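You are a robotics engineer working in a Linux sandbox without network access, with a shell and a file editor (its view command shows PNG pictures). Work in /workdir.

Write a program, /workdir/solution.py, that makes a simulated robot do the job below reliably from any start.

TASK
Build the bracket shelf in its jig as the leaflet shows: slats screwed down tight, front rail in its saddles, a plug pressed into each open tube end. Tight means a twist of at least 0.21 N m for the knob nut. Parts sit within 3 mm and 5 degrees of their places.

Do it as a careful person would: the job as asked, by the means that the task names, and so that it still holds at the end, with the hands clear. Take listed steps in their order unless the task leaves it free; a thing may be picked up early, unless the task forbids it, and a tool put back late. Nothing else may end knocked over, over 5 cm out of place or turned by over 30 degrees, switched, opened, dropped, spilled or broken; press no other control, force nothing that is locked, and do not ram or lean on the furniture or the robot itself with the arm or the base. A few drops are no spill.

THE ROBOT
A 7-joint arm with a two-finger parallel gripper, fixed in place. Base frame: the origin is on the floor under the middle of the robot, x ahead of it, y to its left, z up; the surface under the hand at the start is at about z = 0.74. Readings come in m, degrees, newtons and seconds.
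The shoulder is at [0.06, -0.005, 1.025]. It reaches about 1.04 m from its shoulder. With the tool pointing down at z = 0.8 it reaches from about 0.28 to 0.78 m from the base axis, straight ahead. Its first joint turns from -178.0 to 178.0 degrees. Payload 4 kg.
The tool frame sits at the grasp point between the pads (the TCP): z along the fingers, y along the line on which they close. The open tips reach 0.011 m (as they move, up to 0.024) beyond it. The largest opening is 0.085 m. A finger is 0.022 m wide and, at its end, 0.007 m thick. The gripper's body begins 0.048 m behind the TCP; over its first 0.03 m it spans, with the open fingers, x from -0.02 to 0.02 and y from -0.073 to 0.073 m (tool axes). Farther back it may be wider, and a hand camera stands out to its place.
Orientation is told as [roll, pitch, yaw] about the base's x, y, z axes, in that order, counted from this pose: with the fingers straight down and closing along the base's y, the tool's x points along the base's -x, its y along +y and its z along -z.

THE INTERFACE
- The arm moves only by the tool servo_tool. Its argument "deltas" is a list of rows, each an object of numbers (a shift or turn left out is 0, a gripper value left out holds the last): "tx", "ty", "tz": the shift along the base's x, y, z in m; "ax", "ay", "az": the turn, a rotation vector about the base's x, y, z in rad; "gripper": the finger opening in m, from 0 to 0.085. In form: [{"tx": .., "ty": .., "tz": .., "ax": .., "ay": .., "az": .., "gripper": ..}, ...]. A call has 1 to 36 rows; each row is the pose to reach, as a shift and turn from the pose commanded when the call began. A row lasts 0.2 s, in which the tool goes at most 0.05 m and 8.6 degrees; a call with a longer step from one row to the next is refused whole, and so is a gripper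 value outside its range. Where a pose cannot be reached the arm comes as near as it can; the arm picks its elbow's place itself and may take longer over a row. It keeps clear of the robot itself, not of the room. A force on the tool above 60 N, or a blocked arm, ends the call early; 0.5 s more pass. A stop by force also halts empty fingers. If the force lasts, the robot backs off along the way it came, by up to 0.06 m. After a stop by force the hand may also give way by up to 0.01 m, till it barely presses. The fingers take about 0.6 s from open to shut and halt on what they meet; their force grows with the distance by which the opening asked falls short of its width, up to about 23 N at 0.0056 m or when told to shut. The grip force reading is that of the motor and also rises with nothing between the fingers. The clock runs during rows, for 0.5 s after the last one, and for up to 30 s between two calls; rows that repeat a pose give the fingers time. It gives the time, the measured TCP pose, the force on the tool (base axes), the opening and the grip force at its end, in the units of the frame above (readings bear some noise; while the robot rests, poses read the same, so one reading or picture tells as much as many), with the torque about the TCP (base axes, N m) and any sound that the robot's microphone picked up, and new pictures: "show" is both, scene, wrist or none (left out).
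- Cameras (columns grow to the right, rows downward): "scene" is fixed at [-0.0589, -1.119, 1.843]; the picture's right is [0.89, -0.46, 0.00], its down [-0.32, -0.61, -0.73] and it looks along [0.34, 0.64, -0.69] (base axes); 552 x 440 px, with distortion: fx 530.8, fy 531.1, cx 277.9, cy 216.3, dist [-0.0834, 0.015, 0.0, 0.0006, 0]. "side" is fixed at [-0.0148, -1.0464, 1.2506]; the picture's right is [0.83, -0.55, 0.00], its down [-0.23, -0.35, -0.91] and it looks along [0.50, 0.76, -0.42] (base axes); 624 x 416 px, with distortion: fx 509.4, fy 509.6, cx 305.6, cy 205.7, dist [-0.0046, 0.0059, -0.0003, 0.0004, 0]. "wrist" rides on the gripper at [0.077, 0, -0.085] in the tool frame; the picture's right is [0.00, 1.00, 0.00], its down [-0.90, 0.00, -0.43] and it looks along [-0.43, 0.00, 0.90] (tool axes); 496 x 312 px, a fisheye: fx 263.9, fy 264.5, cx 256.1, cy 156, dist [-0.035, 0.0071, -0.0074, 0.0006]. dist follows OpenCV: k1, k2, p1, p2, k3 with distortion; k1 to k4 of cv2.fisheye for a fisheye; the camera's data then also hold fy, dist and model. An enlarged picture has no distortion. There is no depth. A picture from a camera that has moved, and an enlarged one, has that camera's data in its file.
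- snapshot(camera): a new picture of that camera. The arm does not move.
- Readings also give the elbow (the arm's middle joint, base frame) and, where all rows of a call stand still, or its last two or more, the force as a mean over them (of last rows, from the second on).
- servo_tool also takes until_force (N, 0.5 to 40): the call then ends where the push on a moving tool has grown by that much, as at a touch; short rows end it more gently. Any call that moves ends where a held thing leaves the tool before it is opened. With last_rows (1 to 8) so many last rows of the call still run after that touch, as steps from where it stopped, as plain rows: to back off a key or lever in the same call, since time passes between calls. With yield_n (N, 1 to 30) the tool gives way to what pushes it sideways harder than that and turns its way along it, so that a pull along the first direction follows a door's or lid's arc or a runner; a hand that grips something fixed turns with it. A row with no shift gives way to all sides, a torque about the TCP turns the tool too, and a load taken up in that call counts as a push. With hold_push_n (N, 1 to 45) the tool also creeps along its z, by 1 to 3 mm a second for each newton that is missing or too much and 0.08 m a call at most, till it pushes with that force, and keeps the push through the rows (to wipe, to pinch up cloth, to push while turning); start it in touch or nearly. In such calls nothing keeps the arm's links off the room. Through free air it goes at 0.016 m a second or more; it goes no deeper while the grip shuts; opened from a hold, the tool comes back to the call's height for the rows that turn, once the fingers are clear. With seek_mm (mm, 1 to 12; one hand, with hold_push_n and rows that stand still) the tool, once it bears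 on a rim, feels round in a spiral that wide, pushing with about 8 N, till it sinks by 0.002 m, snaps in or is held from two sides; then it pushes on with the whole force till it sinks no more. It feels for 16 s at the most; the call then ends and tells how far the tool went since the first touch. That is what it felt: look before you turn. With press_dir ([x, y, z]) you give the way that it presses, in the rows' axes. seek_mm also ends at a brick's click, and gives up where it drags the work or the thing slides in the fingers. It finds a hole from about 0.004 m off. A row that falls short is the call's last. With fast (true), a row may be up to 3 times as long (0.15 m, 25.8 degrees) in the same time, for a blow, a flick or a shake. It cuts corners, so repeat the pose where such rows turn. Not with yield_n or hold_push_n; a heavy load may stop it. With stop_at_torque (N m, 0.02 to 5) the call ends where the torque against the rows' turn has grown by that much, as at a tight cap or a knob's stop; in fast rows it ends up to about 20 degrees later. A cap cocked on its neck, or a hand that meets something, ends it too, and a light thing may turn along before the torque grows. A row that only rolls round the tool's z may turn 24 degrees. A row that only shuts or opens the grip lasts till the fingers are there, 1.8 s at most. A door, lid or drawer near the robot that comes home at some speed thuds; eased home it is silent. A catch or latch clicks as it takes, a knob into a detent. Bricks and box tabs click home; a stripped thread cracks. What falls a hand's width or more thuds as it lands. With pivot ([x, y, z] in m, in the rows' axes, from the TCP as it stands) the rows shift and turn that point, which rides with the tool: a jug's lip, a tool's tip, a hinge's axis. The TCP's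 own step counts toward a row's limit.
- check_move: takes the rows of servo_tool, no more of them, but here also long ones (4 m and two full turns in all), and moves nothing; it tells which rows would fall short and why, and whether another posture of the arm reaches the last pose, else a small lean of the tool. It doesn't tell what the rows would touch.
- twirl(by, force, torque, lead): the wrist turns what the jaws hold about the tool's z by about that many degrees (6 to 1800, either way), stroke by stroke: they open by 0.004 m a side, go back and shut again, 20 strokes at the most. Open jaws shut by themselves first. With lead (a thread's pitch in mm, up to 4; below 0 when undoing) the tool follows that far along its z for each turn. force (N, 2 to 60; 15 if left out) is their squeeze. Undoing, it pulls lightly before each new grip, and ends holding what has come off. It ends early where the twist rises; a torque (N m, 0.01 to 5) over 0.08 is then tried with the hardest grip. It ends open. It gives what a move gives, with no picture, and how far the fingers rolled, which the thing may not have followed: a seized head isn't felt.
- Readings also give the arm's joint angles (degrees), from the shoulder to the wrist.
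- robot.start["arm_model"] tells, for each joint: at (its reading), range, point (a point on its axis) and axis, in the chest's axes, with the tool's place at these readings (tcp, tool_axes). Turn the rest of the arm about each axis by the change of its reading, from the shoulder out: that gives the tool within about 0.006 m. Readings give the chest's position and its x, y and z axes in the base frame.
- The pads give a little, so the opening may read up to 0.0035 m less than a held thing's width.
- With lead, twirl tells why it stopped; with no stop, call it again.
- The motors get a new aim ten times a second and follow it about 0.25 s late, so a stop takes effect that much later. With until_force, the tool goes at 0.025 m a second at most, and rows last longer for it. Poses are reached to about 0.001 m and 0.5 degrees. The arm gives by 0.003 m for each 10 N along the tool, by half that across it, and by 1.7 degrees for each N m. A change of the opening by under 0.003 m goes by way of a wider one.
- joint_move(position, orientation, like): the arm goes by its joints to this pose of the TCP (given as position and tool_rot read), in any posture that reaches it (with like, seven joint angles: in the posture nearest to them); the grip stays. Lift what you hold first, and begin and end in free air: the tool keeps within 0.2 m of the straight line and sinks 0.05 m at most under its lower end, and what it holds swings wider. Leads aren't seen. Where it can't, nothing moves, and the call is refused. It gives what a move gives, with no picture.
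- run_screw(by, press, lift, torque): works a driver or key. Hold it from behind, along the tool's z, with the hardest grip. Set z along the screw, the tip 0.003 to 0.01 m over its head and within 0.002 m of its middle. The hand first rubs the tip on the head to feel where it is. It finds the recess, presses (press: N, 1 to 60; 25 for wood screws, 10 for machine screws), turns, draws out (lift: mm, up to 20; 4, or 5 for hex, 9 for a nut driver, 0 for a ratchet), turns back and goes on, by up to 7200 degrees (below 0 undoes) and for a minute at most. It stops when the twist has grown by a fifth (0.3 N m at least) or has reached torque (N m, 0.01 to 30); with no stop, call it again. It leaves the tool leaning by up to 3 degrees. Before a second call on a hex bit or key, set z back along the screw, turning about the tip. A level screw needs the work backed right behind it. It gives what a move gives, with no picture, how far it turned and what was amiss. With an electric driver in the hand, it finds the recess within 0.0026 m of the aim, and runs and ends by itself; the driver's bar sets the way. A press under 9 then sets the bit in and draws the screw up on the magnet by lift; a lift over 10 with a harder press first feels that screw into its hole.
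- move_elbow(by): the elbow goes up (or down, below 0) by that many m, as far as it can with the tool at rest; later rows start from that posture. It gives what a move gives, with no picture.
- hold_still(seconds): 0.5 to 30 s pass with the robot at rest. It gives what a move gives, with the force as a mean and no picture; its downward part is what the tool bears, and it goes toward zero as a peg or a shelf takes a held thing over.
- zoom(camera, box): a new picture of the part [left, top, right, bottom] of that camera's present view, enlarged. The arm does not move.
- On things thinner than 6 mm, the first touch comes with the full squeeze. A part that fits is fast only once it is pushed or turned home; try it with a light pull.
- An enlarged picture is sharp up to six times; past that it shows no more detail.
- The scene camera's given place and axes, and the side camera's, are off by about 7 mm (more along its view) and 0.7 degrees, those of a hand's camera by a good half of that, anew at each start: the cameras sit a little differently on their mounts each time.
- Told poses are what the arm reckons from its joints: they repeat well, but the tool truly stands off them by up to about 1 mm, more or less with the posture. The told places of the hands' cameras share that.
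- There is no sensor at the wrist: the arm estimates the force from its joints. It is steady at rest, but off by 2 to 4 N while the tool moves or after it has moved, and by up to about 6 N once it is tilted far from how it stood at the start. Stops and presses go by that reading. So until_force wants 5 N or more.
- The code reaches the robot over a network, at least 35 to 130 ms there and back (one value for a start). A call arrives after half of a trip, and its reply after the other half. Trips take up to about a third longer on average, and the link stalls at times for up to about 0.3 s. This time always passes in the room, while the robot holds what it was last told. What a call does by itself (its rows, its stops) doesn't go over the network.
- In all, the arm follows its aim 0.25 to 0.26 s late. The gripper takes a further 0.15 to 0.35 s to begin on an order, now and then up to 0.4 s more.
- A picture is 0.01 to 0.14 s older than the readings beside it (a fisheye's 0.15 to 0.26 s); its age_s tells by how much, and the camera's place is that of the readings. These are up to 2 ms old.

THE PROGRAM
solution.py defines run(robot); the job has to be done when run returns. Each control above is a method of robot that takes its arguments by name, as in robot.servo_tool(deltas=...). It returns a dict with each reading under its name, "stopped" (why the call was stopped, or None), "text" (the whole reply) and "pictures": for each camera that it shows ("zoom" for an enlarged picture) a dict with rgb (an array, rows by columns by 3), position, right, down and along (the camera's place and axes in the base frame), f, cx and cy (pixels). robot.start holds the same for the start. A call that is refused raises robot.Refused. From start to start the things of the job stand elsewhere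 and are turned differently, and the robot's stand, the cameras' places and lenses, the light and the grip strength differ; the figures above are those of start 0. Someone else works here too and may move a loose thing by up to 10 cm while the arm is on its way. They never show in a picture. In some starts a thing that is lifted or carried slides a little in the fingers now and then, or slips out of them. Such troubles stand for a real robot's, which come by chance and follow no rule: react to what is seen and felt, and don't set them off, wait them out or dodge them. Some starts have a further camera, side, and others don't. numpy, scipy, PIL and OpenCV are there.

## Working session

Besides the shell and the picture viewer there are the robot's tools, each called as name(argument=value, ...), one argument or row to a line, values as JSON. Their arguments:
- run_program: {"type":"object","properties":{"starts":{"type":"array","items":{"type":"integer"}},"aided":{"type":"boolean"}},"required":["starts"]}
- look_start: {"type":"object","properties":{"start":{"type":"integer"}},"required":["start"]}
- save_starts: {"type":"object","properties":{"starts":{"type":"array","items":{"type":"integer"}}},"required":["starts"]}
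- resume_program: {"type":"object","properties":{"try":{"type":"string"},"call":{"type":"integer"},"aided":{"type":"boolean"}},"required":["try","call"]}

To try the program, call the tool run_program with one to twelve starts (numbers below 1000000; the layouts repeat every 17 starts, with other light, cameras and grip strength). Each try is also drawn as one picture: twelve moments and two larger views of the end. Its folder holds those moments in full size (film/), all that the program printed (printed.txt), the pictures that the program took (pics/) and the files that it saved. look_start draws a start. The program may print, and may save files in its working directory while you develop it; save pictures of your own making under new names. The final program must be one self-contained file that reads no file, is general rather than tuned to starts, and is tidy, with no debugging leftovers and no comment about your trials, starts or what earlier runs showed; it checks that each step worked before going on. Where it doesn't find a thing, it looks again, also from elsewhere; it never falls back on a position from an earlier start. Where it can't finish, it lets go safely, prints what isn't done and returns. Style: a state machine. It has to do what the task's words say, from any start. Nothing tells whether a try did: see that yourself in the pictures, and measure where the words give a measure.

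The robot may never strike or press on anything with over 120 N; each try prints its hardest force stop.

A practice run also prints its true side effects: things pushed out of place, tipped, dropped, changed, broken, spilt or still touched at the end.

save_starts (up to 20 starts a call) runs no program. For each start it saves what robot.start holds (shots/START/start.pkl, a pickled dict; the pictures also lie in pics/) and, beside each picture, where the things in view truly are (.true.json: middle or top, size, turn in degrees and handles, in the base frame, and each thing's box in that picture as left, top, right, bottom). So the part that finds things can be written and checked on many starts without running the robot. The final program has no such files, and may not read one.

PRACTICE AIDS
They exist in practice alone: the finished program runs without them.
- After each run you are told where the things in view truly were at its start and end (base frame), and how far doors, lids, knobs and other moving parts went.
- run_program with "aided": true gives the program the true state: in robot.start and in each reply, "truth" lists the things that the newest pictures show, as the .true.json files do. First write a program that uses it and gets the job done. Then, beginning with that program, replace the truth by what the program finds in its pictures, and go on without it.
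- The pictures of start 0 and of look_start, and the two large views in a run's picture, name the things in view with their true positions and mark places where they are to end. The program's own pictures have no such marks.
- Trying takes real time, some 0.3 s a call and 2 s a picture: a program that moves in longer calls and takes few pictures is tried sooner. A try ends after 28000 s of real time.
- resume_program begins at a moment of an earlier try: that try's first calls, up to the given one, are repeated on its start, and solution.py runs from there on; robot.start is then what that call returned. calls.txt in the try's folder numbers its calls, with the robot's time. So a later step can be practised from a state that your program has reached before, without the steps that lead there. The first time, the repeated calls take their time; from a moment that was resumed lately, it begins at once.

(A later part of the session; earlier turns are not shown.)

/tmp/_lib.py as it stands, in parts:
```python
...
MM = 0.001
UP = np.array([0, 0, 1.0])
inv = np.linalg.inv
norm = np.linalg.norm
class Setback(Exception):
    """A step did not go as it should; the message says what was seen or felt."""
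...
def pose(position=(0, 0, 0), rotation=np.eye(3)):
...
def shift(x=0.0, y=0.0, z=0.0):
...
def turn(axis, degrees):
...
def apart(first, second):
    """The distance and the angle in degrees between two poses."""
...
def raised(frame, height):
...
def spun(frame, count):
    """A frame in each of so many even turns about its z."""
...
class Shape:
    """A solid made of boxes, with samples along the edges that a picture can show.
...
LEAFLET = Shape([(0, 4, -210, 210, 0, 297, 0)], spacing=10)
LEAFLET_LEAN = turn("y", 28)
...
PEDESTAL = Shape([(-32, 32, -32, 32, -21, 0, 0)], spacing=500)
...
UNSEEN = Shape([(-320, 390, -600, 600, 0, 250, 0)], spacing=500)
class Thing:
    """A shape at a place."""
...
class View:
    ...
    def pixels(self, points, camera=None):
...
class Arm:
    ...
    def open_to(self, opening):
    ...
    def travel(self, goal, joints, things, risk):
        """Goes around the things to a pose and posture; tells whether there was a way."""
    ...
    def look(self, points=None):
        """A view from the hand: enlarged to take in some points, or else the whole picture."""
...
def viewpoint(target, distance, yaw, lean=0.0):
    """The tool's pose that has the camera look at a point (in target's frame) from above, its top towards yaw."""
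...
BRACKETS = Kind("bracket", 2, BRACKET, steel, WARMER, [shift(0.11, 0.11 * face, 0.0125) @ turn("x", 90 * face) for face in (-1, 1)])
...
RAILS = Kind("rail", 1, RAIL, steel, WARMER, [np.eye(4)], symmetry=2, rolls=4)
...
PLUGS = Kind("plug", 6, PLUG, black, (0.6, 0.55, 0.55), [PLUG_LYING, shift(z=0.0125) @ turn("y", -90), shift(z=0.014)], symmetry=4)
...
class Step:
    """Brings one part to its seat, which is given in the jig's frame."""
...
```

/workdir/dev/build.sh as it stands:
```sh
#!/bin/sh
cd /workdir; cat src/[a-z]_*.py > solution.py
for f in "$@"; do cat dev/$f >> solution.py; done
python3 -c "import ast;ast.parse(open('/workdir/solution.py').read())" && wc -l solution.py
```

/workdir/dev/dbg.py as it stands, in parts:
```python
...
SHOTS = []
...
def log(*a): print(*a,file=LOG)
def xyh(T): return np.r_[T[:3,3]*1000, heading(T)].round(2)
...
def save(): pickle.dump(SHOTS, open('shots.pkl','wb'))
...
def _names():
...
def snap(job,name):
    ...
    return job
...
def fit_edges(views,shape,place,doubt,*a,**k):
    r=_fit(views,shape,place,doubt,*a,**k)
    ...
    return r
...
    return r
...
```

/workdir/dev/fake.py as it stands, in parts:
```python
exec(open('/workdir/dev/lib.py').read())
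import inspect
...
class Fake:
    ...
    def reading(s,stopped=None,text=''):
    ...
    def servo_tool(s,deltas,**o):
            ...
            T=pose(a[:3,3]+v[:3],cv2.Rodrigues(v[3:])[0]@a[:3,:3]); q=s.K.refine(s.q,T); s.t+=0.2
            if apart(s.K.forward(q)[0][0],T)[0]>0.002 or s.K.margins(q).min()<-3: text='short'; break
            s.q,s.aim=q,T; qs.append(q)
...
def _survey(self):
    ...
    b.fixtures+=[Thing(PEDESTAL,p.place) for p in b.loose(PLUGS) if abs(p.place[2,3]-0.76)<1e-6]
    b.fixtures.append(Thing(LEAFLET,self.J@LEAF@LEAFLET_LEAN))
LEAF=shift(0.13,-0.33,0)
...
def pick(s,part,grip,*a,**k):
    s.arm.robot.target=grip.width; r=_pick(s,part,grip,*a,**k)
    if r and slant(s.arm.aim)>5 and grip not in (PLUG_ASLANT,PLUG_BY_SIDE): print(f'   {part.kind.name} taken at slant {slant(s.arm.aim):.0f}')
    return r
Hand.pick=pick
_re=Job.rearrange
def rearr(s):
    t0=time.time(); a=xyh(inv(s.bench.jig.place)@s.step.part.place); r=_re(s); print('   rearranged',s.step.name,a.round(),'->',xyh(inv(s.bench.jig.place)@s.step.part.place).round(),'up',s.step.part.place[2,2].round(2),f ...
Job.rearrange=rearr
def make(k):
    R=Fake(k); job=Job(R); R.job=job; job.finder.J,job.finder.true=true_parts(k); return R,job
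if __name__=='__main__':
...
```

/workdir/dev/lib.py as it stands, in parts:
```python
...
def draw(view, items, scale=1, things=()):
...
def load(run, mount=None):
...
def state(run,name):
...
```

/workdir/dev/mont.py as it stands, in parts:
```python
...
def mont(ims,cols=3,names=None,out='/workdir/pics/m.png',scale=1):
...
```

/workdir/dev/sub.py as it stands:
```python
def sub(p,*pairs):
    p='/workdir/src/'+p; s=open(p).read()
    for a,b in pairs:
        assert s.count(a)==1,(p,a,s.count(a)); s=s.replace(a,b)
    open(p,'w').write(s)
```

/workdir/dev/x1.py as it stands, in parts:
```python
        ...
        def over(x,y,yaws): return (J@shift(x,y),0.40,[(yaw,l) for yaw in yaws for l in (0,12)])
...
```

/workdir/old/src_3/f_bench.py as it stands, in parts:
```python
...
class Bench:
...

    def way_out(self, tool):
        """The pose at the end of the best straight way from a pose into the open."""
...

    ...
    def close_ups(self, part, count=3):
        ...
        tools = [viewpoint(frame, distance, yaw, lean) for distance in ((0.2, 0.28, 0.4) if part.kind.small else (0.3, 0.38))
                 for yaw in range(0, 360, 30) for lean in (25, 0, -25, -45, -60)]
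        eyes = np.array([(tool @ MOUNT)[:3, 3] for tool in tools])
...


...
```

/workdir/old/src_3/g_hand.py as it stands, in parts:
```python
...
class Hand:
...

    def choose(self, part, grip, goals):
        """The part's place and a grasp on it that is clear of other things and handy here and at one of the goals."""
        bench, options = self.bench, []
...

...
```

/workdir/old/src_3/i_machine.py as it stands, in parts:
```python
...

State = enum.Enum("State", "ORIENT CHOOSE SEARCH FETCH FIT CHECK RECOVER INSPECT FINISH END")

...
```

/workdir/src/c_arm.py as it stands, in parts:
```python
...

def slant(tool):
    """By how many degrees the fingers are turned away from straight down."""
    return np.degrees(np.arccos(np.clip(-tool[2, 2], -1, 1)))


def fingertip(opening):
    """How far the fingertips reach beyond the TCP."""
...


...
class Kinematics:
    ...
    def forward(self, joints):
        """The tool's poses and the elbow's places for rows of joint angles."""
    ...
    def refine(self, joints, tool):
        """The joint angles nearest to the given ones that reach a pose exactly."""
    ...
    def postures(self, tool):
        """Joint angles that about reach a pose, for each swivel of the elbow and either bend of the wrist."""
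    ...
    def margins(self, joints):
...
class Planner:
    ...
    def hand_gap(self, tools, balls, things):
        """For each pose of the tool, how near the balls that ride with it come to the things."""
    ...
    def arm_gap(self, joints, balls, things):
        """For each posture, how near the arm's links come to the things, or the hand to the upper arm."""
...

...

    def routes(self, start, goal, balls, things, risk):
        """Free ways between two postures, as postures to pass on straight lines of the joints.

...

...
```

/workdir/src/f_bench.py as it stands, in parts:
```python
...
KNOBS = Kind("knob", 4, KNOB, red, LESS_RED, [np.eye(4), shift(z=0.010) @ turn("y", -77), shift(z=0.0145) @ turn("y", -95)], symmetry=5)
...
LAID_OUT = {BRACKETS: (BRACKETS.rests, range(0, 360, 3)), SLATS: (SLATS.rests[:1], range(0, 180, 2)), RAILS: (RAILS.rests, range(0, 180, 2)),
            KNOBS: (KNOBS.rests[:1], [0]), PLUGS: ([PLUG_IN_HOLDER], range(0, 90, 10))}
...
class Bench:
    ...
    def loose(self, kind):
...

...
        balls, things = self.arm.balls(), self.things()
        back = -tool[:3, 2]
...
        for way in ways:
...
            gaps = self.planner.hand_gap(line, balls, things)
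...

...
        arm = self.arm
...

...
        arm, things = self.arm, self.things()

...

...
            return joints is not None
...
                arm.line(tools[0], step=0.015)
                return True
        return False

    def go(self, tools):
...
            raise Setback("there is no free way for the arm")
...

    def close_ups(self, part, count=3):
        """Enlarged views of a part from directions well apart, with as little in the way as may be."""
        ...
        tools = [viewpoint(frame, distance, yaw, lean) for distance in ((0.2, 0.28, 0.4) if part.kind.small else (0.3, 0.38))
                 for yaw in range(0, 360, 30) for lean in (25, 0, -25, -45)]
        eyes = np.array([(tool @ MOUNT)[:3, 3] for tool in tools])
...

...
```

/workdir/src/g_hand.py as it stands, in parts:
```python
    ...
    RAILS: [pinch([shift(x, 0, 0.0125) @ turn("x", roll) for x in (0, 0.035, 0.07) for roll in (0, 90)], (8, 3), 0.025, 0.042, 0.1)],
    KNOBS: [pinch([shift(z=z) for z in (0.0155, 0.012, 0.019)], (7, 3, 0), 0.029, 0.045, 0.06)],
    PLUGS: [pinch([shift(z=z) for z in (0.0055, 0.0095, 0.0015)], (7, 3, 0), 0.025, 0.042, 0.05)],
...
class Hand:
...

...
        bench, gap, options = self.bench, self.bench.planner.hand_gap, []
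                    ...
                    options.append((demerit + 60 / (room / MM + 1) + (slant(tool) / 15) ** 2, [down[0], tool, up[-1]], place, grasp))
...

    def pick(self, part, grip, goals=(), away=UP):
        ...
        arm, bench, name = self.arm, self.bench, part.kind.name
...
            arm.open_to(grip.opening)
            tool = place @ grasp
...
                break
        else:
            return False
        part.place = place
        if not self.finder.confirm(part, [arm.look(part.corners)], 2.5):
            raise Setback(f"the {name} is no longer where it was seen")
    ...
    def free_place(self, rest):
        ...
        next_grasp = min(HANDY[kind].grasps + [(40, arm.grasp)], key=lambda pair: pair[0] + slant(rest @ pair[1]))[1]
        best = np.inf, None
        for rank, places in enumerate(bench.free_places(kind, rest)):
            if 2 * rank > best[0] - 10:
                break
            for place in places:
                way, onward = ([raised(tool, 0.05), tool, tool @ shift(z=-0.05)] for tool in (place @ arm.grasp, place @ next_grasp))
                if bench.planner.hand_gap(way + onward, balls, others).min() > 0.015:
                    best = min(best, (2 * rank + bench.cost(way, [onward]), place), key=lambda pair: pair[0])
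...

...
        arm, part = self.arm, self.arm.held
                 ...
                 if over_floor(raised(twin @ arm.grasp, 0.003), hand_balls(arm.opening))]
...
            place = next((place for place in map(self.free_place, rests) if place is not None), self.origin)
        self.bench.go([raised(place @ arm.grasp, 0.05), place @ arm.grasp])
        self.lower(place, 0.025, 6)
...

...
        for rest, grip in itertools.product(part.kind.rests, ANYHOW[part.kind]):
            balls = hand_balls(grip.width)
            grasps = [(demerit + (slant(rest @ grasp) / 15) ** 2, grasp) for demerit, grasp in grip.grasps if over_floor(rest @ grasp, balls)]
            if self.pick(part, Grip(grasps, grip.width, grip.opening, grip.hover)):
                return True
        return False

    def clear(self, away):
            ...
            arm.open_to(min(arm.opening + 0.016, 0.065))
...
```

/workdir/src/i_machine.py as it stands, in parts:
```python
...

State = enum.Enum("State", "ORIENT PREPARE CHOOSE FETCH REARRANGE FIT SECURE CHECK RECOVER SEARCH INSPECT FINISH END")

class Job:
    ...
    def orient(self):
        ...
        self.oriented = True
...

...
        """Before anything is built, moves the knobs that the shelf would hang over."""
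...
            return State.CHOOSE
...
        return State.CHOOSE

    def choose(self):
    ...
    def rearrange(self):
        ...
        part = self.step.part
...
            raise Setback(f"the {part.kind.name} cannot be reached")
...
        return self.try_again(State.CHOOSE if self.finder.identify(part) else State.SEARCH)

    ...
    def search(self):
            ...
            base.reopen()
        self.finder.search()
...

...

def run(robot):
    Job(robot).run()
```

```bash
cd /workdir; python3 - <<'E'
exec(open('/workdir/dev/sub.py').read())
s=open('/workdir/src/f_bench.py').read()
a=s.index("    def way_out(self, tool):"); b=s.index("    def close_ups(self")
s=s[:a]+'''    def ways_out(self, tool):
        """Straight ways from a pose into the open, the best first."""
        balls, things = self.arm.balls(), self.things()
        back = -tool[:3, 2]
        ways = [UP, back, back * (1, 1, 0) + 0.05 * UP] + [frame[:3, 0] + 0.1 * UP for frame in spun(self.jig.place, 8)]
        options = []
        for way in ways:
            line = [pose(length * way / norm(way)) @ tool for length in np.arange(0, 0.25, 0.01)]
            gaps = self.planner.hand_gap(line, balls, things)
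            options += [(gaps[end] - gaps[0] - 0.001 * end, line[:end + 1:2]) for end in (4, 8, 12, 18, 24)
                        if gaps[:end].min() > min(gaps[0] - MM, 0.008)]
        return [line for gain, line in sorted(options, key=lambda option: -option[0]) if gain > 0]

    def withdraw(self):
        """Takes the hand straight out into the open, if it is not there."""
        arm = self.arm
        for line in self.ways_out(arm.aim):
            if self.planner.can_follow(arm.joints, line, arm.balls(), self.things()):
                return arm.line(line[-1], step=0.015)

    def get_to(self, tools):
        """Takes the tool to the first of some poses, in a posture from which it can follow the rest; tells whether there was a way."""
        arm, things = self.arm, self.things()

        def posture(poses):
            return self.planner.posture(poses, arm.joints, arm.balls(), things)[1]

        joints = posture(tools)
        if joints is None or arm.travel(tools[0], joints, things, self.risk):
            return joints is not None
        self.withdraw()
        entries = ((line[-1], posture([*line[::-1], *tools])) for line in [*self.ways_out(tools[0]), tools[:1]])
        for entry, joints in itertools.islice((pair for pair in entries if pair[1] is not None), 3):
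            if arm.travel(entry, joints, things, self.risk):
                arm.line(tools[0], step=0.015)
                return True
        return False

    def go(self, tools):
        if not self.get_to(tools):
            raise Setback("there is no free way for the arm")

    def look_from(self, tools, points=None):
        """A view from the handiest of some poses, or None if none can be reached."""
        gaps = self.planner.hand_gap(tools, self.arm.balls(), self.things())
        costs = np.array([self.cost([tool]) if gap > 0.025 else np.inf for tool, gap in zip(tools, gaps)])
        costs += [(slant(tool) / 15) ** 2 for tool in tools]
        for index in np.argsort(costs)[:2]:
            if np.isfinite(costs[index]) and self.get_to([tools[index]]):
                return self.arm.look(points)
        return None

    @contextlib.contextmanager
    def keeping_clear_of(self, *things):
        self.fixtures += things
        try:
            yield
        finally:
            self.fixtures = [thing for thing in self.fixtures if thing not in things]

    def tour(self, stops):
        """Views from well above anything that may lie on the bench."""
        self.arm.open_to(0.085)
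        with self.keeping_clear_of(Thing(UNSEEN, self.jig.place)):
            views = [self.look_from([viewpoint(self.jig.place @ pose(point), distance, yaw, lean) for yaw in yaws for lean in leans])
                     for point, distance, yaws, leans in stops]
        return [view for view in views if view]

'''+s[b:]
open('/workdir/src/f_bench.py','w').write(s)
sub('f_bench.py',("for lean in (25, 0, -25, -45, -60)]","for lean in (25, 0, -25, -45)]"))
sub('g_hand.py',('''def slant(tool):
    """By how many degrees the fingers are turned away from straight down."""
    return np.degrees(np.arccos(np.clip(-tool[2, 2], -1, 1)))


''',''),("        arm.line(self.bench.way_out(arm.aim), step=0.015)\n","        self.bench.withdraw()\n"),
('''    def choose(self, part, grip, goals):
        """The part's place and a grasp on it that is clear of other things and handy here and at one of the goals, or None."""''',
'''    def choices(self, part, grip, goals=()):
        """Pairs of the part's place and a grasp on it that is clear of other things; first the handiest, here and at one of the goals."""'''),
('''        best = np.inf, None
        for penalty, way, place, grasp in sorted(options, key=lambda option: option[0]):
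            if penalty < best[0]:
                onward = [[raised(goal @ grasp, 0.05), goal @ grasp] for goal in goals]
                best = min(best, (penalty + bench.cost(way, onward), (place, grasp)), key=lambda pair: pair[0])
        return best[1]
''','''        costed = (((penalty + bench.cost(way, [[raised(goal @ grasp, 0.05), goal @ grasp] for goal in goals])), place, grasp)
                  for penalty, way, place, grasp in sorted(options, key=lambda option: option[0]))
        reachable = itertools.islice((option for option in costed if np.isfinite(option[0])), 12)
        return [option[1:] for option in sorted(reachable, key=lambda option: option[0])]
'''),
('''        choice = self.choose(part, grip, goals)
        if choice is None:
            return False
        part.place, grasp = choice
        arm.open_to(grip.opening)
        tool = part.place @ grasp
        bench.go([tool @ shift(z=-grip.hover), tool, raised(tool, 0.05)])
''','''        for place, grasp in self.choices(part, grip, goals)[:4]:
            arm.open_to(grip.opening)
            tool = place @ grasp
            if bench.get_to([tool @ shift(z=-grip.hover), tool, raised(tool, 0.05)]):
                break
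        else:
            return False
        part.place = place
'''),
('''    def rearrange(self, part):
        """Takes a part in whatever way it can be got at, and lays it down more handily; tells whether that could be done."""
''','''    def take_anyhow(self, part):
        """Takes a part in whatever way lets it be laid down most handily; tells whether it can be got at."""
'''),('''grip.hover)):
                self.put_down()
                return True''','''grip.hover)):
                return True'''))
sub('c_arm.py',('''def fingertip(opening):''','''def slant(tool):
    """By how many degrees the fingers are turned away from straight down."""
    return np.degrees(np.arccos(np.clip(-tool[2, 2], -1, 1)))


def fingertip(opening):'''),
('''    def routes(self, start''','''    def can_follow(self, joints, tools, balls, things):
        """Whether the arm can follow some poses from a posture without changing it much."""
        path = np.array(list(itertools.accumulate(tools, self.kinematics.refine, initial=joints)))
        gaps = self.arm_gap(path, balls, things)
        return (all(self.kinematics.postures(tool) is not None for tool in tools) and self.kinematics.margins(path[-1]).min() > 0
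                and gaps.min() > min(gaps[0] - MM, self.TRAVEL_MARGIN))

    def routes(self, start'''))
sub('i_machine.py',('"ORIENT CHOOSE','"ORIENT PREPARE CHOOSE'),
("        return State.SEARCH if any(map(self.bench.missing, LAID_OUT)) else State.CHOOSE\n",'''        return State.SEARCH if any(map(self.bench.missing, LAID_OUT)) else State.PREPARE

    def prepare(self):
        """Before anything is built, moves a knob that the shelf would hang over."""
        bench, hand = self.bench, self.hand
        if any(step.done for step in self.steps):
            return State.CHOOSE
        shelf = [Thing(step.kind.shape, step.seat) for step in self.steps]
        with bench.keeping_clear_of(*shelf):
            covered = [knob for knob in bench.loose(KNOBS) if not hand.choices(knob, KNOB_BY_HEAD)]
        for knob in covered:
            if hand.choices(knob, KNOB_BY_HEAD) and hand.pick(knob, KNOB_BY_HEAD) or hand.take_anyhow(knob):
                hand.put_down(shelf)
        return State.CHOOSE
'''),
("""        if not self.hand.rearrange(part):
            raise Setback(f"the {part.kind.name} cannot be reached")
""","""        if not self.hand.take_anyhow(part):
            raise Setback(f"the {part.kind.name} cannot be reached")
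        self.hand.put_down()
"""),("""        self.finder.search()
        return State.CHOOSE""","""        self.finder.search()
        return State.PREPARE"""))
sub('i_machine.py',("if hand.choices(knob, KNOB_BY_HEAD) and hand.pick(knob, KNOB_BY_HEAD) or","if hand.pick(knob, KNOB_BY_HEAD) or"),("hand.put_down(shelf)","hand.put_down(*shelf)"),("moves a knob that","moves the knobs that"))
sub('g_hand.py',('''    def put_down(self):
        """Lays the held part on the bench as handily as its grasp allows, or else back where it was taken from."""''',
'''    def put_down(self, *to_come):
        """Lays the held part on the bench, clear of things to come and as handily as its grasp allows; or else where it was taken."""'''),
('''        place = next((place for place in map(self.free_place, rests) if place is not None), self.origin)
''','''        with self.bench.keeping_clear_of(*to_come):
            place = next((place for place in map(self.free_place, rests) if place is not None), self.origin)
'''))
s=open('/workdir/dev/dbg.py').read()
s=s.replace("_fit=fit\ndef fit(","_fit=fit_edges\ndef fit_edges(")
a=s.index("_judge=Step.judge")
s=s[:a]+'''_offset=Step.offset
def _j(self,views,*a):
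    r=_offset(self,views,*a); log('  offset',self.name,(r*1000).round(1)); return r
Step.offset=_j
_share=Finder.colour_share
def _s(self,part,views):
    r=_share(self,part,views); log('  share',part.kind.name,len(views),round(r,2)); return r
Finder.colour_share=_s
_ident=Finder.identify
def _i(self,part):
    a=part.middle; n=len(SHOTS); r=_ident(self,part); log('  IDENTIFY',part.kind.name,r,'from',(a*1000).round(),'to',(part.middle*1000).round(),'up',part.place[2,:3].round(2),'shots',n,len(SHOTS))
    for s in SHOTS[n:]: s.setdefault('fits',[]).append((_names().get(id(part.shape)),part.place,None))
    return r
Finder.identify=_i
'''
open('/workdir/dev/dbg.py','w').write(s)
open('/workdir/dev/z1.py','w').write('''
def run(robot):
    job=Job(robot); b=job.bench
    try:
        print(job.orient(),len(b.parts),'leaflet',[xyh(inv(b.jig.place)@t.place@inv(LEAFLET_LEAN)).round() for t in b.fixtures if t.shape is LEAFLET]); snap(job,'survey')
        old={p:p.middle for p in b.parts}; log('TOUR',len(SHOTS))
        job.finder.search(); print(len(SHOTS),len(b.parts),'moved',max(norm(p.middle-old[p]) if p in old else 9 for p in b.parts).round(4),'t',job.arm.reading['t'])
    finally: save()
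''')
E
dev/build.sh dbg.py z1.py; (timeout 280 python3 dev/fake.py 10 15 > /tmp/f1.txt 2>&1 &  timeout 280 python3 dev/fake.py 14 16 > /tmp/f2.txt 2>&1; wait); cat /tmp/f1.txt /tmp/f2.txt
```

```text
2025 solution.py
layout 10 15
   bracket taken at slant 5
   sim 605 cpu 42 hits []
layout 15 15
   knob taken at slant 30
   bracket taken at slant 5
   bracket taken at slant 5
   sim 603 cpu 39 hits []
layout 14 15
back right knob nut: the knob cannot be reached
back right knob nut: the knob cannot be reached
back right knob nut: the knob cannot be reached
back right knob nut: the knob cannot be reached
back right knob nut: the knob cannot be reached
back right knob nut: the knob cannot be reached
back right knob nut: the knob cannot be reached
back right knob nut: the knob cannot be reached
back right knob nut: the knob cannot be reached
back right knob nut: the knob cannot be reached
not done: back right knob nut
not done: front left knob nut
not done: front right knob nut
not done: front rail
not done: plug in the rail's left end
not done: plug in the rail's right end
   sim 1035 cpu 82 hits []
layout 16 15
   knob taken at slant 15
   rearranged back left knob nut [ -60. -172.    0.  177.] -> [-155. -235.    0.   90.] up 1.0 5s
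   sim 595 cpu 50 hits []
```

```bash
cd /workdir; python3 - <<'E'
exec(open('/workdir/dev/sub.py').read())
sub('i_machine.py',('''        with bench.keeping_clear_of(*shelf):
            covered = [knob for knob in bench.loose(KNOBS) if not hand.choices(knob, KNOB_BY_HEAD)]
        for knob in covered:
            if hand.pick(knob, KNOB_BY_HEAD) or hand.take_anyhow(knob):
''','''        for knob in bench.loose(KNOBS):
            above = knob.middle + np.arange(0, 0.25, 0.01)[:, None] * UP
            if min(thing.distance(above).min() for thing in shelf) < 0.06 and (hand.pick(knob, KNOB_BY_HEAD) or hand.take_anyhow(knob)):
'''))
E
dev/build.sh dbg.py z1.py
```

```text
2024 solution.py
```

run_program(
  starts=[1,9,11,12,13,14,15,16],
)

```text
start 1: the program ran to its end; ended at 125 s after 84 calls; force stops 0; side effects: none; picture: runs/039_start1/film.png
truly, at the start (base frame, m): shelf bracket middle [0.137, -0.613, 0.752], turned 132.0 degrees; shelf bracket middle [0.034, -0.641, 0.752], turned 124.0 degrees; pine slat middle [0.554, -0.256, 0.747], turned -51.0 degrees; pine slat middle [0.576, -0.135, 0.747], turned -46.0 degrees; front rail middle [0.674, -0.083, 0.752], turned -46.0 degrees; knob nut middle [0.22, -0.471, 0.75], turned 143.0 degrees; knob nut middle [0.376, -0.614, 0.75], turned -169.0 degrees; knob nut middle [0.136, -0.583, 0.75], turned -138.0 degrees; knob nut middle [0.137, -0.67, 0.75], turned -122.0 degrees; tube plug middle [0.682, 0.062, 0.758], turned -135.0 degrees; tube plug middle [0.642, 0.023, 0.758], turned -133.0 degrees; tube plug middle [0.724, 0.02, 0.758], turned -135.0 degrees; tube plug middle [0.684, -0.02, 0.758], turned -135.0 degrees; tube plug middle [0.767, -0.023, 0.758], turned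 -135.0 degrees; tube plug middle [0.727, -0.062, 0.758], turned -135.0 degrees
truly, at the end (base frame, m): shelf bracket middle [0.137, -0.613, 0.752], turned 132.0 degrees; shelf bracket middle [0.034, -0.641, 0.752], turned 124.0 degrees; pine slat middle [0.554, -0.256, 0.747], turned -51.0 degrees; pine slat middle [0.576, -0.135, 0.747], turned -46.0 degrees; front rail middle [0.674, -0.083, 0.752], turned -46.0 degrees; knob nut middle [0.22, -0.471, 0.75], turned 143.0 degrees; knob nut middle [0.376, -0.614, 0.75], turned -169.0 degrees; knob nut middle [0.136, -0.583, 0.75], turned -138.0 degrees; knob nut middle [0.137, -0.67, 0.75], turned -122.0 degrees; tube plug middle [0.682, 0.062, 0.758], turned -135.0 degrees; tube plug middle [0.642, 0.023, 0.758], turned -133.0 degrees; tube plug middle [0.724, 0.02, 0.758], turned -135.0 degrees; tube plug middle [0.684, -0.02, 0.758], turned -135.0 degrees; tube plug middle [0.767, -0.023, 0.758], turned -135.0 degrees; tube plug middle [0.727, -0.062, 0.758], turned -135.0 degrees; shelf leaflet middle [0.393, -0.824, 0.873], turned -132.0 degrees
State.PREPARE 15 leaflet [array([ 149., -308.,   -0.,    3.])]
24 15 moved 0.0006 t 124.6

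start 9: the program ran to its end; ended at 126 s after 84 calls; force stops 0; side effects: none; picture: runs/039_start9/film.png
truly, at the start (base frame, m): shelf bracket middle [0.139, -0.629, 0.752], turned 125.0 degrees; shelf bracket middle [0.039, -0.649, 0.752], turned 124.0 degrees; pine slat middle [0.497, -0.217, 0.747], turned -41.0 degrees; pine slat middle [0.596, -0.2, 0.747], turned -45.0 degrees; front rail middle [0.692, -0.131, 0.752], turned -35.0 degrees; knob nut middle [0.275, -0.539, 0.75], turned 46.0 degrees; knob nut middle [0.154, -0.657, 0.75], turned -116.0 degrees; knob nut middle [0.082, -0.551, 0.75], turned -137.0 degrees; knob nut middle [0.173, -0.34, 0.75], turned 32.0 degrees; tube plug middle [0.682, 0.062, 0.758], turned -135.0 degrees; tube plug middle [0.642, 0.022, 0.758], turned -135.0 degrees; tube plug middle [0.724, 0.02, 0.758], turned -135.0 degrees; tube plug middle [0.684, -0.02, 0.758], turned -135.0 degrees; tube plug middle [0.766, -0.023, 0.758], turned -135.0 degrees; tube plug middle [0.727, -0.062, 0.758], turned -135.0 degrees
truly, at the end (base frame, m): shelf bracket middle [0.139, -0.629, 0.752], turned 125.0 degrees; shelf bracket middle [0.039, -0.649, 0.752], turned 124.0 degrees; pine slat middle [0.497, -0.217, 0.747], turned -41.0 degrees; pine slat middle [0.596, -0.2, 0.747], turned -45.0 degrees; front rail middle [0.692, -0.131, 0.752], turned -35.0 degrees; knob nut middle [0.275, -0.539, 0.75], turned 46.0 degrees; knob nut middle [0.154, -0.657, 0.75], turned -116.0 degrees; knob nut middle [0.082, -0.551, 0.75], turned -137.0 degrees; knob nut middle [0.173, -0.34, 0.75], turned 32.0 degrees; tube plug middle [0.682, 0.062, 0.758], turned -135.0 degrees; tube plug middle [0.642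, 0.022, 0.758], turned -135.0 degrees; tube plug middle [0.724, 0.02, 0.758], turned -135.0 degrees; tube plug middle [0.684, -0.02, 0.758], turned -135.0 degrees; tube plug middle [0.766, -0.023, 0.758], turned -135.0 degrees; tube plug middle [0.727, -0.062, 0.758], turned -135.0 degrees; shelf leaflet middle [0.353, -0.798, 0.873], turned -131.0 degrees
State.PREPARE 15 leaflet [array([ 102., -320.,    0.,    5.])]
24 15 moved 0.0008 t 125.8

start 11: the program ran to its end; ended at 134 s after 86 calls; force stops 0; side effects: none; picture: runs/039_start11/film.png
truly, at the start (base frame, m): shelf bracket middle [0.486, -0.286, 0.752], turned 168.0 degrees; shelf bracket middle [0.415, -0.382, 0.752], turned -6.0 degrees; pine slat middle [0.463, 0.265, 0.747], turned 3.0 degrees; pine slat middle [0.408, 0.353, 0.747], turned -1.0 degrees; front rail middle [0.525, 0.415, 0.752], turned 0.0 degrees; knob nut middle [0.44, -0.119, 0.75], turned -13.0 degrees; knob nut middle [0.503, -0.284, 0.75], turned -114.0 degrees; knob nut middle [0.602, -0.068, 0.75], turned -64.0 degrees; knob nut middle [0.414, -0.265, 0.75], turned -53.0 degrees; tube plug middle [0.338, 0.576, 0.758], turned -90.0 degrees; tube plug middle [0.338, 0.52, 0.758], turned -90.0 degrees; tube plug middle [0.398, 0.576, 0.758], turned -90.0 degrees; tube plug middle [0.398, 0.52, 0.758], turned -90.0 degrees; tube plug middle [0.458, 0.576, 0.758], turned -90.0 degrees; tube plug middle [0.458, 0.52, 0.758], turned -90.0 degrees
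truly, at the end (base frame, m): shelf bracket middle [0.486, -0.286, 0.752], turned 168.0 degrees; shelf bracket middle [0.415, -0.382, 0.752], turned -6.0 degrees; pine slat middle [0.463, 0.265, 0.747], turned 3.0 degrees; pine slat middle [0.408, 0.353, 0.747], turned -1.0 degrees; front rail middle [0.525, 0.415, 0.752], turned 0.0 degrees; knob nut middle [0.44, -0.119, 0.75], turned -13.0 degrees; knob nut middle [0.503, -0.284, 0.75], turned -114.0 degrees; knob nut middle [0.602, -0.068, 0.75], turned -64.0 degrees; knob nut middle [0.414, -0.265, 0.75], turned -53.0 degrees; tube plug middle [0.338, 0.576, 0.758], turned -90.0 degrees; tube plug middle [0.338, 0.52, 0.758], turned -90.0 degrees; tube plug middle [0.398, 0.576, 0.758], turned -90.0 degrees; tube plug middle [0.398, 0.52, 0.758], turned -90.0 degrees; tube plug middle [0.458, 0.576, 0.758], turned -90.0 degrees; tube plug middle [0.458, 0.52, 0.758], turned -90.0 degrees; shelf leaflet middle [0.759, -0.297, 0.873], turned -96.0 degrees
State.PREPARE 15 leaflet [array([ 148., -337.,    0.,   -6.])]
24 15 moved 0.0007 t 133.8

start 12: the program ran to its end; ended at 136 s after 87 calls; force stops 0; side effects: none; picture: runs/039_start12/film.png
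truly, at the start (base frame, m): shelf bracket middle [0.088, -0.613, 0.752], turned 124.0 degrees; shelf bracket middle [-0.022, -0.634, 0.752], turned -45.0 degrees; pine slat middle [0.411, -0.196, 0.747], turned -47.0 degrees; pine slat middle [0.488, -0.108, 0.747], turned -45.0 degrees; front rail middle [0.568, -0.085, 0.752], turned -47.0 degrees; knob nut middle [0.147, -0.316, 0.75], turned -36.0 degrees; knob nut middle [0.05, -0.381, 0.75], turned -151.0 degrees; knob nut middle [0.041, -0.574, 0.75], turned -165.0 degrees; knob nut middle [0.054, -0.672, 0.75], turned -110.0 degrees; tube plug middle [0.611, 0.062, 0.758], turned -135.0 degrees; tube plug middle [0.571, 0.023, 0.758], turned -135.0 degrees; tube plug middle [0.653, 0.02, 0.758], turned -135.0 degrees; tube plug middle [0.614, -0.02, 0.758], turned -135.0 degrees; tube plug middle [0.696, -0.023, 0.758], turned -135.0 degrees; tube plug middle [0.656, -0.062, 0.758], turned -135.0 degrees
truly, at the end (base frame, m): shelf bracket middle [0.088, -0.613, 0.752], turned 124.0 degrees; shelf bracket middle [-0.022, -0.634, 0.752], turned -45.0 degrees; pine slat middle [0.411, -0.196, 0.747], turned -47.0 degrees; pine slat middle [0.488, -0.108, 0.747], turned -45.0 degrees; front rail middle [0.568, -0.085, 0.752], turned -47.0 degrees; knob nut middle [0.147, -0.316, 0.75], turned -36.0 degrees; knob nut middle [0.05, -0.381, 0.75], turned -151.0 degrees; knob nut middle [0.041, -0.574, 0.75], turned -165.0 degrees; knob nut middle [0.054, -0.672, 0.75], turned -110.0 degrees; tube plug middle [0.611, 0.062, 0.758], turned -135.0 degrees; tube plug middle [0.571, 0.023, 0.758], turned -135.0 degrees; tube plug middle [0.653, 0.02, 0.758], turned -135.0 degrees; tube plug middle [0.614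, -0.02, 0.758], turned -135.0 degrees; tube plug middle [0.696, -0.023, 0.758], turned -135.0 degrees; tube plug middle [0.656, -0.062, 0.758], turned -135.0 degrees; shelf leaflet middle [0.32, -0.822, 0.873], turned -128.0 degrees
State.PREPARE 15 leaflet [array([ 146., -315.,    0.,    7.])]
24 15 moved 0.0008 t 136.1

start 13: the program ran to its end; ended at 130 s after 85 calls; force stops 0; side effects: none; picture: runs/039_start13/film.png
truly, at the start (base frame, m): shelf bracket middle [0.196, -0.518, 0.752], turned 129.0 degrees; shelf bracket middle [0.083, -0.51, 0.752], turned -61.0 degrees; pine slat middle [0.606, -0.186, 0.747], turned -52.0 degrees; pine slat middle [0.586, -0.011, 0.747], turned -44.0 degrees; front rail middle [0.735, -0.058, 0.752], turned -50.0 degrees; knob nut middle [0.166, -0.251, 0.75], turned -6.0 degrees; knob nut middle [0.093, -0.427, 0.75], turned -149.0 degrees; knob nut middle [0.118, -0.543, 0.75], turned -137.0 degrees; knob nut middle [0.373, -0.484, 0.75], turned -146.0 degrees; tube plug middle [0.717, 0.168, 0.758], turned -135.0 degrees; tube plug middle [0.677, 0.129, 0.758], turned -135.0 degrees; tube plug middle [0.759, 0.126, 0.758], turned -135.0 degrees; tube plug middle [0.72, 0.086, 0.758], turned -136.0 degrees; tube plug middle [0.802, 0.083, 0.758], turned -135.0 degrees; tube plug middle [0.762, 0.044, 0.758], turned -135.0 degrees
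truly, at the end (base frame, m): shelf bracket middle [0.196, -0.518, 0.752], turned 129.0 degrees; shelf bracket middle [0.083, -0.51, 0.752], turned -61.0 degrees; pine slat middle [0.606, -0.186, 0.747], turned -52.0 degrees; pine slat middle [0.586, -0.011, 0.747], turned -44.0 degrees; front rail middle [0.735, -0.058, 0.752], turned -50.0 degrees; knob nut middle [0.166, -0.251, 0.75], turned -6.0 degrees; knob nut middle [0.093, -0.427, 0.75], turned -149.0 degrees; knob nut middle [0.118, -0.543, 0.75], turned -137.0 degrees; knob nut middle [0.373, -0.484, 0.75], turned -146.0 degrees; tube plug middle [0.717, 0.168, 0.758], turned -135.0 degrees; tube plug middle [0.677, 0.129, 0.758], turned -135.0 degrees; tube plug middle [0.759, 0.126, 0.758], turned -135.0 degrees; tube plug middle [0.72, 0.086, 0.758], turned -136.0 degrees; tube plug middle [0.802, 0.083, 0.758], turned -135.0 degrees; tube plug middle [0.762, 0.044, 0.758], turned -135.0 degrees; shelf leaflet middle [0.393, -0.749, 0.873], turned -142.0 degrees
State.PREPARE 15 leaflet [array([ 146., -338.,    0.,   -7.])]
24 15 moved 0.0007 t 129.7

start 14: the program ran to its end; ended at 136 s after 85 calls; force stops 0; side effects: none; picture: runs/039_start14/film.png
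truly, at the start (base frame, m): shelf bracket middle [0.075, -0.636, 0.752], turned 128.0 degrees; shelf bracket middle [-0.034, -0.656, 0.752], turned 36.0 degrees; pine slat middle [0.468, -0.245, 0.747], turned -39.0 degrees; pine slat middle [0.497, -0.112, 0.747], turned -42.0 degrees; front rail middle [0.631, -0.113, 0.752], turned -42.0 degrees; knob nut middle [0.343, -0.588, 0.75], turned 50.0 degrees; knob nut middle [0.088, -0.371, 0.75], turned 13.0 degrees; knob nut middle [0.218, -0.552, 0.75], turned 171.0 degrees; knob nut middle [0.097, -0.652, 0.75], turned -123.0 degrees; tube plug middle [0.611, 0.062, 0.758], turned -135.0 degrees; tube plug middle [0.571, 0.023, 0.758], turned -135.0 degrees; tube plug middle [0.653, 0.02, 0.758], turned -135.0 degrees; tube plug middle [0.614, -0.02, 0.758], turned -135.0 degrees; tube plug middle [0.696, -0.023, 0.758], turned -135.0 degrees; tube plug middle [0.656, -0.062, 0.758], turned -135.0 degrees
truly, at the end (base frame, m): shelf bracket middle [0.075, -0.636, 0.752], turned 128.0 degrees; shelf bracket middle [-0.034, -0.656, 0.752], turned 36.0 degrees; pine slat middle [0.468, -0.245, 0.747], turned -39.0 degrees; pine slat middle [0.497, -0.112, 0.747], turned -42.0 degrees; front rail middle [0.631, -0.113, 0.752], turned -42.0 degrees; knob nut middle [0.343, -0.588, 0.75], turned 50.0 degrees; knob nut middle [0.088, -0.371, 0.75], turned 13.0 degrees; knob nut middle [0.218, -0.552, 0.75], turned 171.0 degrees; knob nut middle [0.097, -0.652, 0.75], turned -123.0 degrees; tube plug middle [0.611, 0.062, 0.758], turned -135.0 degrees; tube plug middle [0.571, 0.023, 0.758], turned -135.0 degrees; tube plug middle [0.653, 0.02, 0.758], turned -135.0 degrees; tube plug middle [0.614, -0.02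, 0.758], turned -135.0 degrees; tube plug middle [0.696, -0.023, 0.758], turned -135.0 degrees; tube plug middle [0.656, -0.062, 0.758], turned -135.0 degrees; shelf leaflet middle [0.317, -0.82, 0.873], turned -136.0 degrees
State.PREPARE 15 leaflet [array([ 143., -302.,    0.,   -1.])]
24 15 moved 0.0011 t 135.7

start 15: the program ran to its end; ended at 137 s after 86 calls; force stops 0; side effects: none; picture: runs/039_start15/film.png
truly, at the start (base frame, m): shelf bracket middle [0.528, -0.28, 0.752], turned 179.0 degrees; shelf bracket middle [0.487, -0.375, 0.752], turned 0.0 degrees; pine slat middle [0.518, 0.248, 0.747], turned 1.0 degrees; pine slat middle [0.472, 0.335, 0.747], turned 4.0 degrees; front rail middle [0.494, 0.436, 0.752], turned -10.0 degrees; knob nut middle [0.443, -0.122, 0.75], turned -97.0 degrees; knob nut middle [0.671, -0.045, 0.75], turned 14.0 degrees; knob nut middle [0.315, -0.004, 0.75], turned -33.0 degrees; knob nut middle [0.528, -0.36, 0.75], turned -57.0 degrees; tube plug middle [0.388, 0.576, 0.758], turned -90.0 degrees; tube plug middle [0.388, 0.52, 0.758], turned -90.0 degrees; tube plug middle [0.448, 0.576, 0.758], turned -90.0 degrees; tube plug middle [0.448, 0.52, 0.758], turned -90.0 degrees; tube plug middle [0.508, 0.576, 0.758], turned -90.0 degrees; tube plug middle [0.508, 0.52, 0.758], turned -90.0 degrees
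truly, at the end (base frame, m): shelf bracket middle [0.528, -0.28, 0.752], turned 179.0 degrees; shelf bracket middle [0.487, -0.375, 0.752], turned 0.0 degrees; pine slat middle [0.518, 0.248, 0.747], turned 1.0 degrees; pine slat middle [0.472, 0.335, 0.747], turned 4.0 degrees; front rail middle [0.494, 0.436, 0.752], turned -10.0 degrees; knob nut middle [0.443, -0.122, 0.75], turned -97.0 degrees; knob nut middle [0.671, -0.045, 0.75], turned 14.0 degrees; knob nut middle [0.315, -0.004, 0.75], turned -33.0 degrees; knob nut middle [0.528, -0.36, 0.75], turned -57.0 degrees; tube plug middle [0.388, 0.576, 0.758], turned -90.0 degrees; tube plug middle [0.388, 0.52, 0.758], turned -90.0 degrees; tube plug middle [0.448, 0.576, 0.758], turned -90.0 degrees; tube plug middle [0.448, 0.52, 0.758], turned -90.0 degrees; tube plug middle [0.508, 0.576, 0.758], turned -90.0 degrees; tube plug middle [0.508, 0.52, 0.758], turned -90.0 degrees; shelf leaflet middle [0.785, -0.31, 0.873], turned -91.0 degrees
State.PREPARE 15 leaflet [array([ 123., -358.,    0.,   -0.])]
24 15 moved 0.0007 t 137.2

start 16: the program ran to its end; ended at 126 s after 84 calls; force stops 0; side effects: none; picture: runs/039_start16/film.png
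truly, at the start (base frame, m): shelf bracket middle [0.181, -0.644, 0.752], turned 129.0 degrees; shelf bracket middle [0.08, -0.678, 0.752], turned -45.0 degrees; pine slat middle [0.535, -0.241, 0.747], turned -45.0 degrees; pine slat middle [0.582, -0.157, 0.747], turned -51.0 degrees; front rail middle [0.651, -0.088, 0.752], turned -52.0 degrees; knob nut middle [0.308, -0.554, 0.75], turned -156.0 degrees; knob nut middle [0.211, -0.64, 0.75], turned -149.0 degrees; knob nut middle [0.132, -0.447, 0.75], turned -83.0 degrees; knob nut middle [0.144, -0.631, 0.75], turned -171.0 degrees; tube plug middle [0.717, 0.027, 0.758], turned -135.0 degrees; tube plug middle [0.677, -0.013, 0.758], turned -135.0 degrees; tube plug middle [0.759, -0.016, 0.758], turned -135.0 degrees; tube plug middle [0.72, -0.055, 0.758], turned -135.0 degrees; tube plug middle [0.802, -0.058, 0.758], turned -135.0 degrees; tube plug middle [0.762, -0.098, 0.758], turned -135.0 degrees
truly, at the end (base frame, m): shelf bracket middle [0.181, -0.644, 0.752], turned 129.0 degrees; shelf bracket middle [0.08, -0.678, 0.752], turned -45.0 degrees; pine slat middle [0.535, -0.241, 0.747], turned -45.0 degrees; pine slat middle [0.582, -0.157, 0.747], turned -51.0 degrees; front rail middle [0.651, -0.088, 0.752], turned -52.0 degrees; knob nut middle [0.308, -0.554, 0.75], turned -156.0 degrees; knob nut middle [0.211, -0.64, 0.75], turned -149.0 degrees; knob nut middle [0.132, -0.447, 0.75], turned -83.0 degrees; knob nut middle [0.144, -0.631, 0.75], turned -171.0 degrees; tube plug middle [0.717, 0.027, 0.758], turned -135.0 degrees; tube plug middle [0.677, -0.013, 0.758], turned -135.0 degrees; tube plug middle [0.759, -0.016, 0.758], turned -135.0 degrees; tube plug middle [0.72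, -0.055, 0.758], turned -135.0 degrees; tube plug middle [0.802, -0.058, 0.758], turned -135.0 degrees; tube plug middle [0.762, -0.098, 0.758], turned -135.0 degrees; shelf leaflet middle [0.422, -0.835, 0.873], turned -123.0 degrees
State.PREPARE 15 leaflet [array([ 128., -310.,    0.,   13.])]
24 15 moved 0.0005 t 126.2
```

```bash
cd /workdir; python3 - <<'E'
exec(open('/workdir/dev/lib.py').read())
class U(pickle.Unpickler):
    def persistent_load(s,k): return type('R',(),{'start':{}}) if k=='ROBOT' else globals().get(k)
out={}
for d in sorted(glob.glob('runs/03[4-9]_start*')):
    k=int(d.split('start')[1])%17
    fs=[f for f in glob.glob(d+'/state_*.pkl') if 'survey' in f or 'state_0c' in f]
    if not fs: continue
    try: job=U(open(sorted(fs,key=len)[0],'rb')).load()[0]
    except Exception as e: print(d,e); continue
    b=job.bench; L=[inv(b.jig.place)@t.place@inv(LEAFLET_LEAN) for t in b.fixtures if t.shape is LEAFLET]
    if L and len(b.parts)==15: out[k]=dict(leaf=L[0],br=[p.place for p in b.parts if p.kind is BRACKETS])
for k,v in {6:(118,-289,-10.8),7:(154,-271,-3.1),8:(136,-343,-8),10:(152,-325,-5.7)}.items(): out.setdefault(k,dict(leaf=shift(v[0]*MM,v[1]*MM)@turn('z',v[2])))
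print(sorted(out)); pickle.dump(out,open('dev/layouts.pkl','wb'))
s=open('dev/fake.py').read()
s=s.replace("self.J@LEAF@","self.J@self.leaf@").replace("return R,job","""L=LAY.get(k%17,{}); job.finder.leaf=L.get('leaf',LEAF)
    for p,t in zip([p for p in job.finder.true if p.kind is BRACKETS],L.get('br',())): p.place=t
    return R,job""").replace("BYAW=90","LAY=pickle.load(open('/workdir/dev/layouts.pkl','rb'))")
s=s.replace("""            if apart(s.K.forward(q)""","""            if s.K.margins(q).min()<2 and s.K.postures(T) is not None:
                P=s.K.postures(T); P=P[(s.K.margins(P).min(axis=1)>2)&(np.abs(P-s.q).max(axis=1)<25)]
                if len(P): q=s.K.refine(P[np.abs(P-s.q).max(axis=1).argmin()],T); print('   (limit)',s.job.step.name)
            if apart(s.K.forward(q)""")
s=s.replace("if r and slant(s.arm.aim)>5","if r and slant(s.arm.aim)>7").replace("_re=Job.rearrange","""_pd=Hand.put_down
def pd(s,*a):
    p=s.arm.held; o=s.origin; _pd(s,*a); J=inv(s.bench.jig.place)
    if p.kind is not PLUGS or 'ALL' in globals(): print('   put',p.kind.name,xyh(J@o).round(),'->',xyh(J@p.place).round(),'up',p.place[2,2].round(2))
Hand.put_down=pd
_re=Job.rearrange""").replace("Job.rearrange=rearr","")
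open('dev/fake.py','w').write(s)
exec(open('/workdir/dev/sub.py').read())
sub('g_hand.py',("KNOBS: [pinch([shift(z=z) for z in (0.0155, 0.012, 0.019)], (7, 3, 0), 0.029, 0.045, 0.06)],",
"KNOBS: [pinch([shift(z=z) @ turn(\"z\", spin) for z in (0.0155, 0.012) for spin in (90, 0)], (7, 2), 0.029, 0.04, 0.06)],"))
E
(timeout 570 python3 dev/fake.py 14 15 11 8 13 0 1 2 3 > /tmp/f1.txt 2>&1 &  timeout 570 python3 dev/fake.py 4 5 6 7 9 10 12 16 > /tmp/f2.txt 2>&1; wait); cat /tmp/f1.txt /tmp/f2.txt | uniq
```

```text
[1, 2, 3, 4, 5, 6, 7, 8, 9, 10, 11, 12, 13, 14, 15, 16]
layout 14 15
   put knob [-244. -148.    0.   58.] -> [-155. -355.    0.    0.] up 1.0
   put knob [ -25. -184.    0.   -0.] -> [125.   5.   0.   0.] up 1.0
   knob taken at slant 15
   put knob [  89. -121.    0.  -49.] -> [125.   5.   0.   0.] up 1.0
   sim 628 cpu 36 hits []
layout 15 15
   put knob [-126. -170.    0. -169.] -> [-115. -355.    0.  180.] up 1.0
   knob taken at slant 15
   put knob [-254.  -52.    0.  -33.] -> [125.   5.   0.   0.] up 1.0
   sim 598 cpu 37 hits []
layout 11 15
   knob taken at slant 15
   put knob [ -80. -167.    0.  -85.] -> [ -75. -395.    0.  -90.] up 1.0
   knob taken at slant 15
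   put knob [  82. -116.    0. -136.] -> [125. -35.   0. -90.] up 1.0
   sim 603 cpu 36 hits []
layout 8 15
   put knob [-246.  -28.    0.  -47.] -> [-115. -355.    0.  -90.] up 1.0
   put knob [-215. -185.    0. -165.] -> [ -35. -395.    0.  180.] up 1.0
   bracket taken at slant 15
   put bracket [-241. -337.   12. -175.] -> [-265. -325.   12.  180.] up 0.0
   (limit) right bracket
   knob taken at slant 15
   put knob [  56. -170.    0.  179.] -> [  45. -235.    0.  180.] up 1.0
   sim 683 cpu 38 hits []
layout 13 15
   put knob [-274. -158.    0.  -33.] -> [125. -75.   0.   0.] up 1.0
   knob taken at slant 30
   put knob [  37. -176.    0. -173.] -> [125.   5.   0. 180.] up 1.0
plug in the right arm: a move ended early: out of reach
not done: plug in the right arm
not done: back slat
not done: front slat
not done: back left knob nut
not done: back right knob nut
not done: front left knob nut
not done: front right knob nut
not done: front rail
not done: plug in the rail's left end
not done: plug in the rail's right end
   sim 1298 cpu 50 hits [(np.float64(-1.3), 'plug in the right arm', ['travel', 'get_to', 'look_from', 'tour'])]
layout 0 15
   knob taken at slant 15
   put knob [-262.  -19.    0.  115.] -> [125. -35.   0. 180.] up 1.0
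   sim 576 cpu 33 hits []
layout 1 15
   knob taken at slant 15
   put knob [-131. -176.    0. -172.] -> [-155. -395.    0.  135.] up 1.0
   put rail [-84. 420.   0.  -1.] -> [-35. 365.   0.   0.] up 1.0
   sim 615 cpu 32 hits []
layout 2 15
   knob taken at slant 15
   put knob [-236. -100.    0.   39.] -> [-115. -355.    0.   90.] up 1.0
   put knob [-283.  -64.    0.  176.] -> [ -35. -315.    0.  180.] up 1.0
   knob taken at slant 15
   put knob [  -5. -415.    0.  -82.] -> [ -35. -395.    0.  -90.] up 1.0
   put rail [-83. 420.   0.   1.] -> [  5. 365.   0.   0.] up 1.0
   sim 682 cpu 41 hits []
layout 3 15
   put knob [-254. -101.    0. -115.] -> [125. -75.   0. 180.] up 1.0
   rail taken at slant 15
   put rail [ -5. 417.   0.  -2.] -> [  5. 365.   0.   0.] up 1.0
   sim 633 cpu 35 hits []
layout 4 15
   put knob [-252. -198.    0. -101.] -> [125. -75.   0.   0.] up 1.0
   sim 580 cpu 32 hits []
layout 5 15
   knob taken at slant 30
   put knob [-276. -123.    0. -148.] -> [ -75. -395.    0.  135.] up 1.0
   put rail [-56. 407.   0.   3.] -> [  5. 365.   0.   0.] up 1.0
   sim 601 cpu 34 hits []
layout 6 15
   sim 569 cpu 30 hits []
layout 7 15
   put knob [-266. -120.    0.  -30.] -> [125.   5.   0. -90.] up 1.0
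   (limit) left bracket
   bracket taken at slant 15
   put bracket [-199. -306.   12. -175.] -> [-225. -285.   12.  180.] up 0.0
   (limit) right bracket
   sim 615 cpu 35 hits []
layout 9 15
   put knob [ -44. -185.    0.  163.] -> [125.   5.   0. 180.] up 1.0
   put knob [-257. -116.    0.    5.] -> [125.  85.   0.   0.] up 1.0
   sim 596 cpu 40 hits []
layout 10 15
   put knob [-251.   54.    0.   -7.] -> [ 85. 205.   0. -45.] up 1.0
   put knob [-256. -107.    0.    8.] -> [125. -35.   0.   0.] up 1.0
   sim 605 cpu 38 hits []
layout 12 15
   put knob [-242.  -67.    0. -135.] -> [125. -35.   0. 180.] up 1.0
   put knob [-264. -182.    0. -106.] -> [125.  45.   0. -90.] up 1.0
   sim 588 cpu 33 hits []
layout 16 15
   put knob [ -60. -172.    0.  177.] -> [ -60. -172.    0.  177.] up 1.0
   bracket taken at slant 15
   put bracket [-254. -317.   12. -175.] -> [-265. -325.   12.  180.] up 0.0
   knob taken at slant 15
   put knob [ -60. -172.    0.  177.] -> [   5. -235.    0.  135.] up 1.0
   sim 634 cpu 46 hits []
```

```bash
cd /workdir; python3 - <<'E'
exec(open('/workdir/dev/lib.py').read())
job=state('039_start1','survey'); b=job.bench; V=load('039_start1')
ims=[]
for i in (6,7,15,18):
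    v=V[i]; items=[(t.shape,t.place) for t in b.fixtures if t.shape is PEDESTAL]
    P=Shape([(-32, 32, -32, 32, -21, 0, 0)],spacing=4)
    im=draw(v,[(P,p) for s,p in items[:2]],3); c=(v.pixels(np.mean([p[:3,3] for s,p in items],axis=0)[None])[0]*3).astype(int)
    x0,y0=np.clip(c-[250,190],0,[im.shape[1]-500,im.shape[0]-380]); ims.append(im[y0:y0+380,x0:x0+500])
mont(ims,2,list('abcd'))
print([xyh(inv(b.jig.place)@p.place).round() for p in b.parts if p.kind in (PLUGS,RAILS)])
E
```

```text
[array([-83., 420.,  -1.,  -1.]), array([-60., 529.,  20.,   0.]), array([-181.,  529.,   20.,    1.]), array([-120.,  473.,   20.,    0.]), array([-120.,  529.,   20.,   -0.]), array([-60., 473.,  20.,   0.]), array([-182.,  473.,   20.,    1.])]
```

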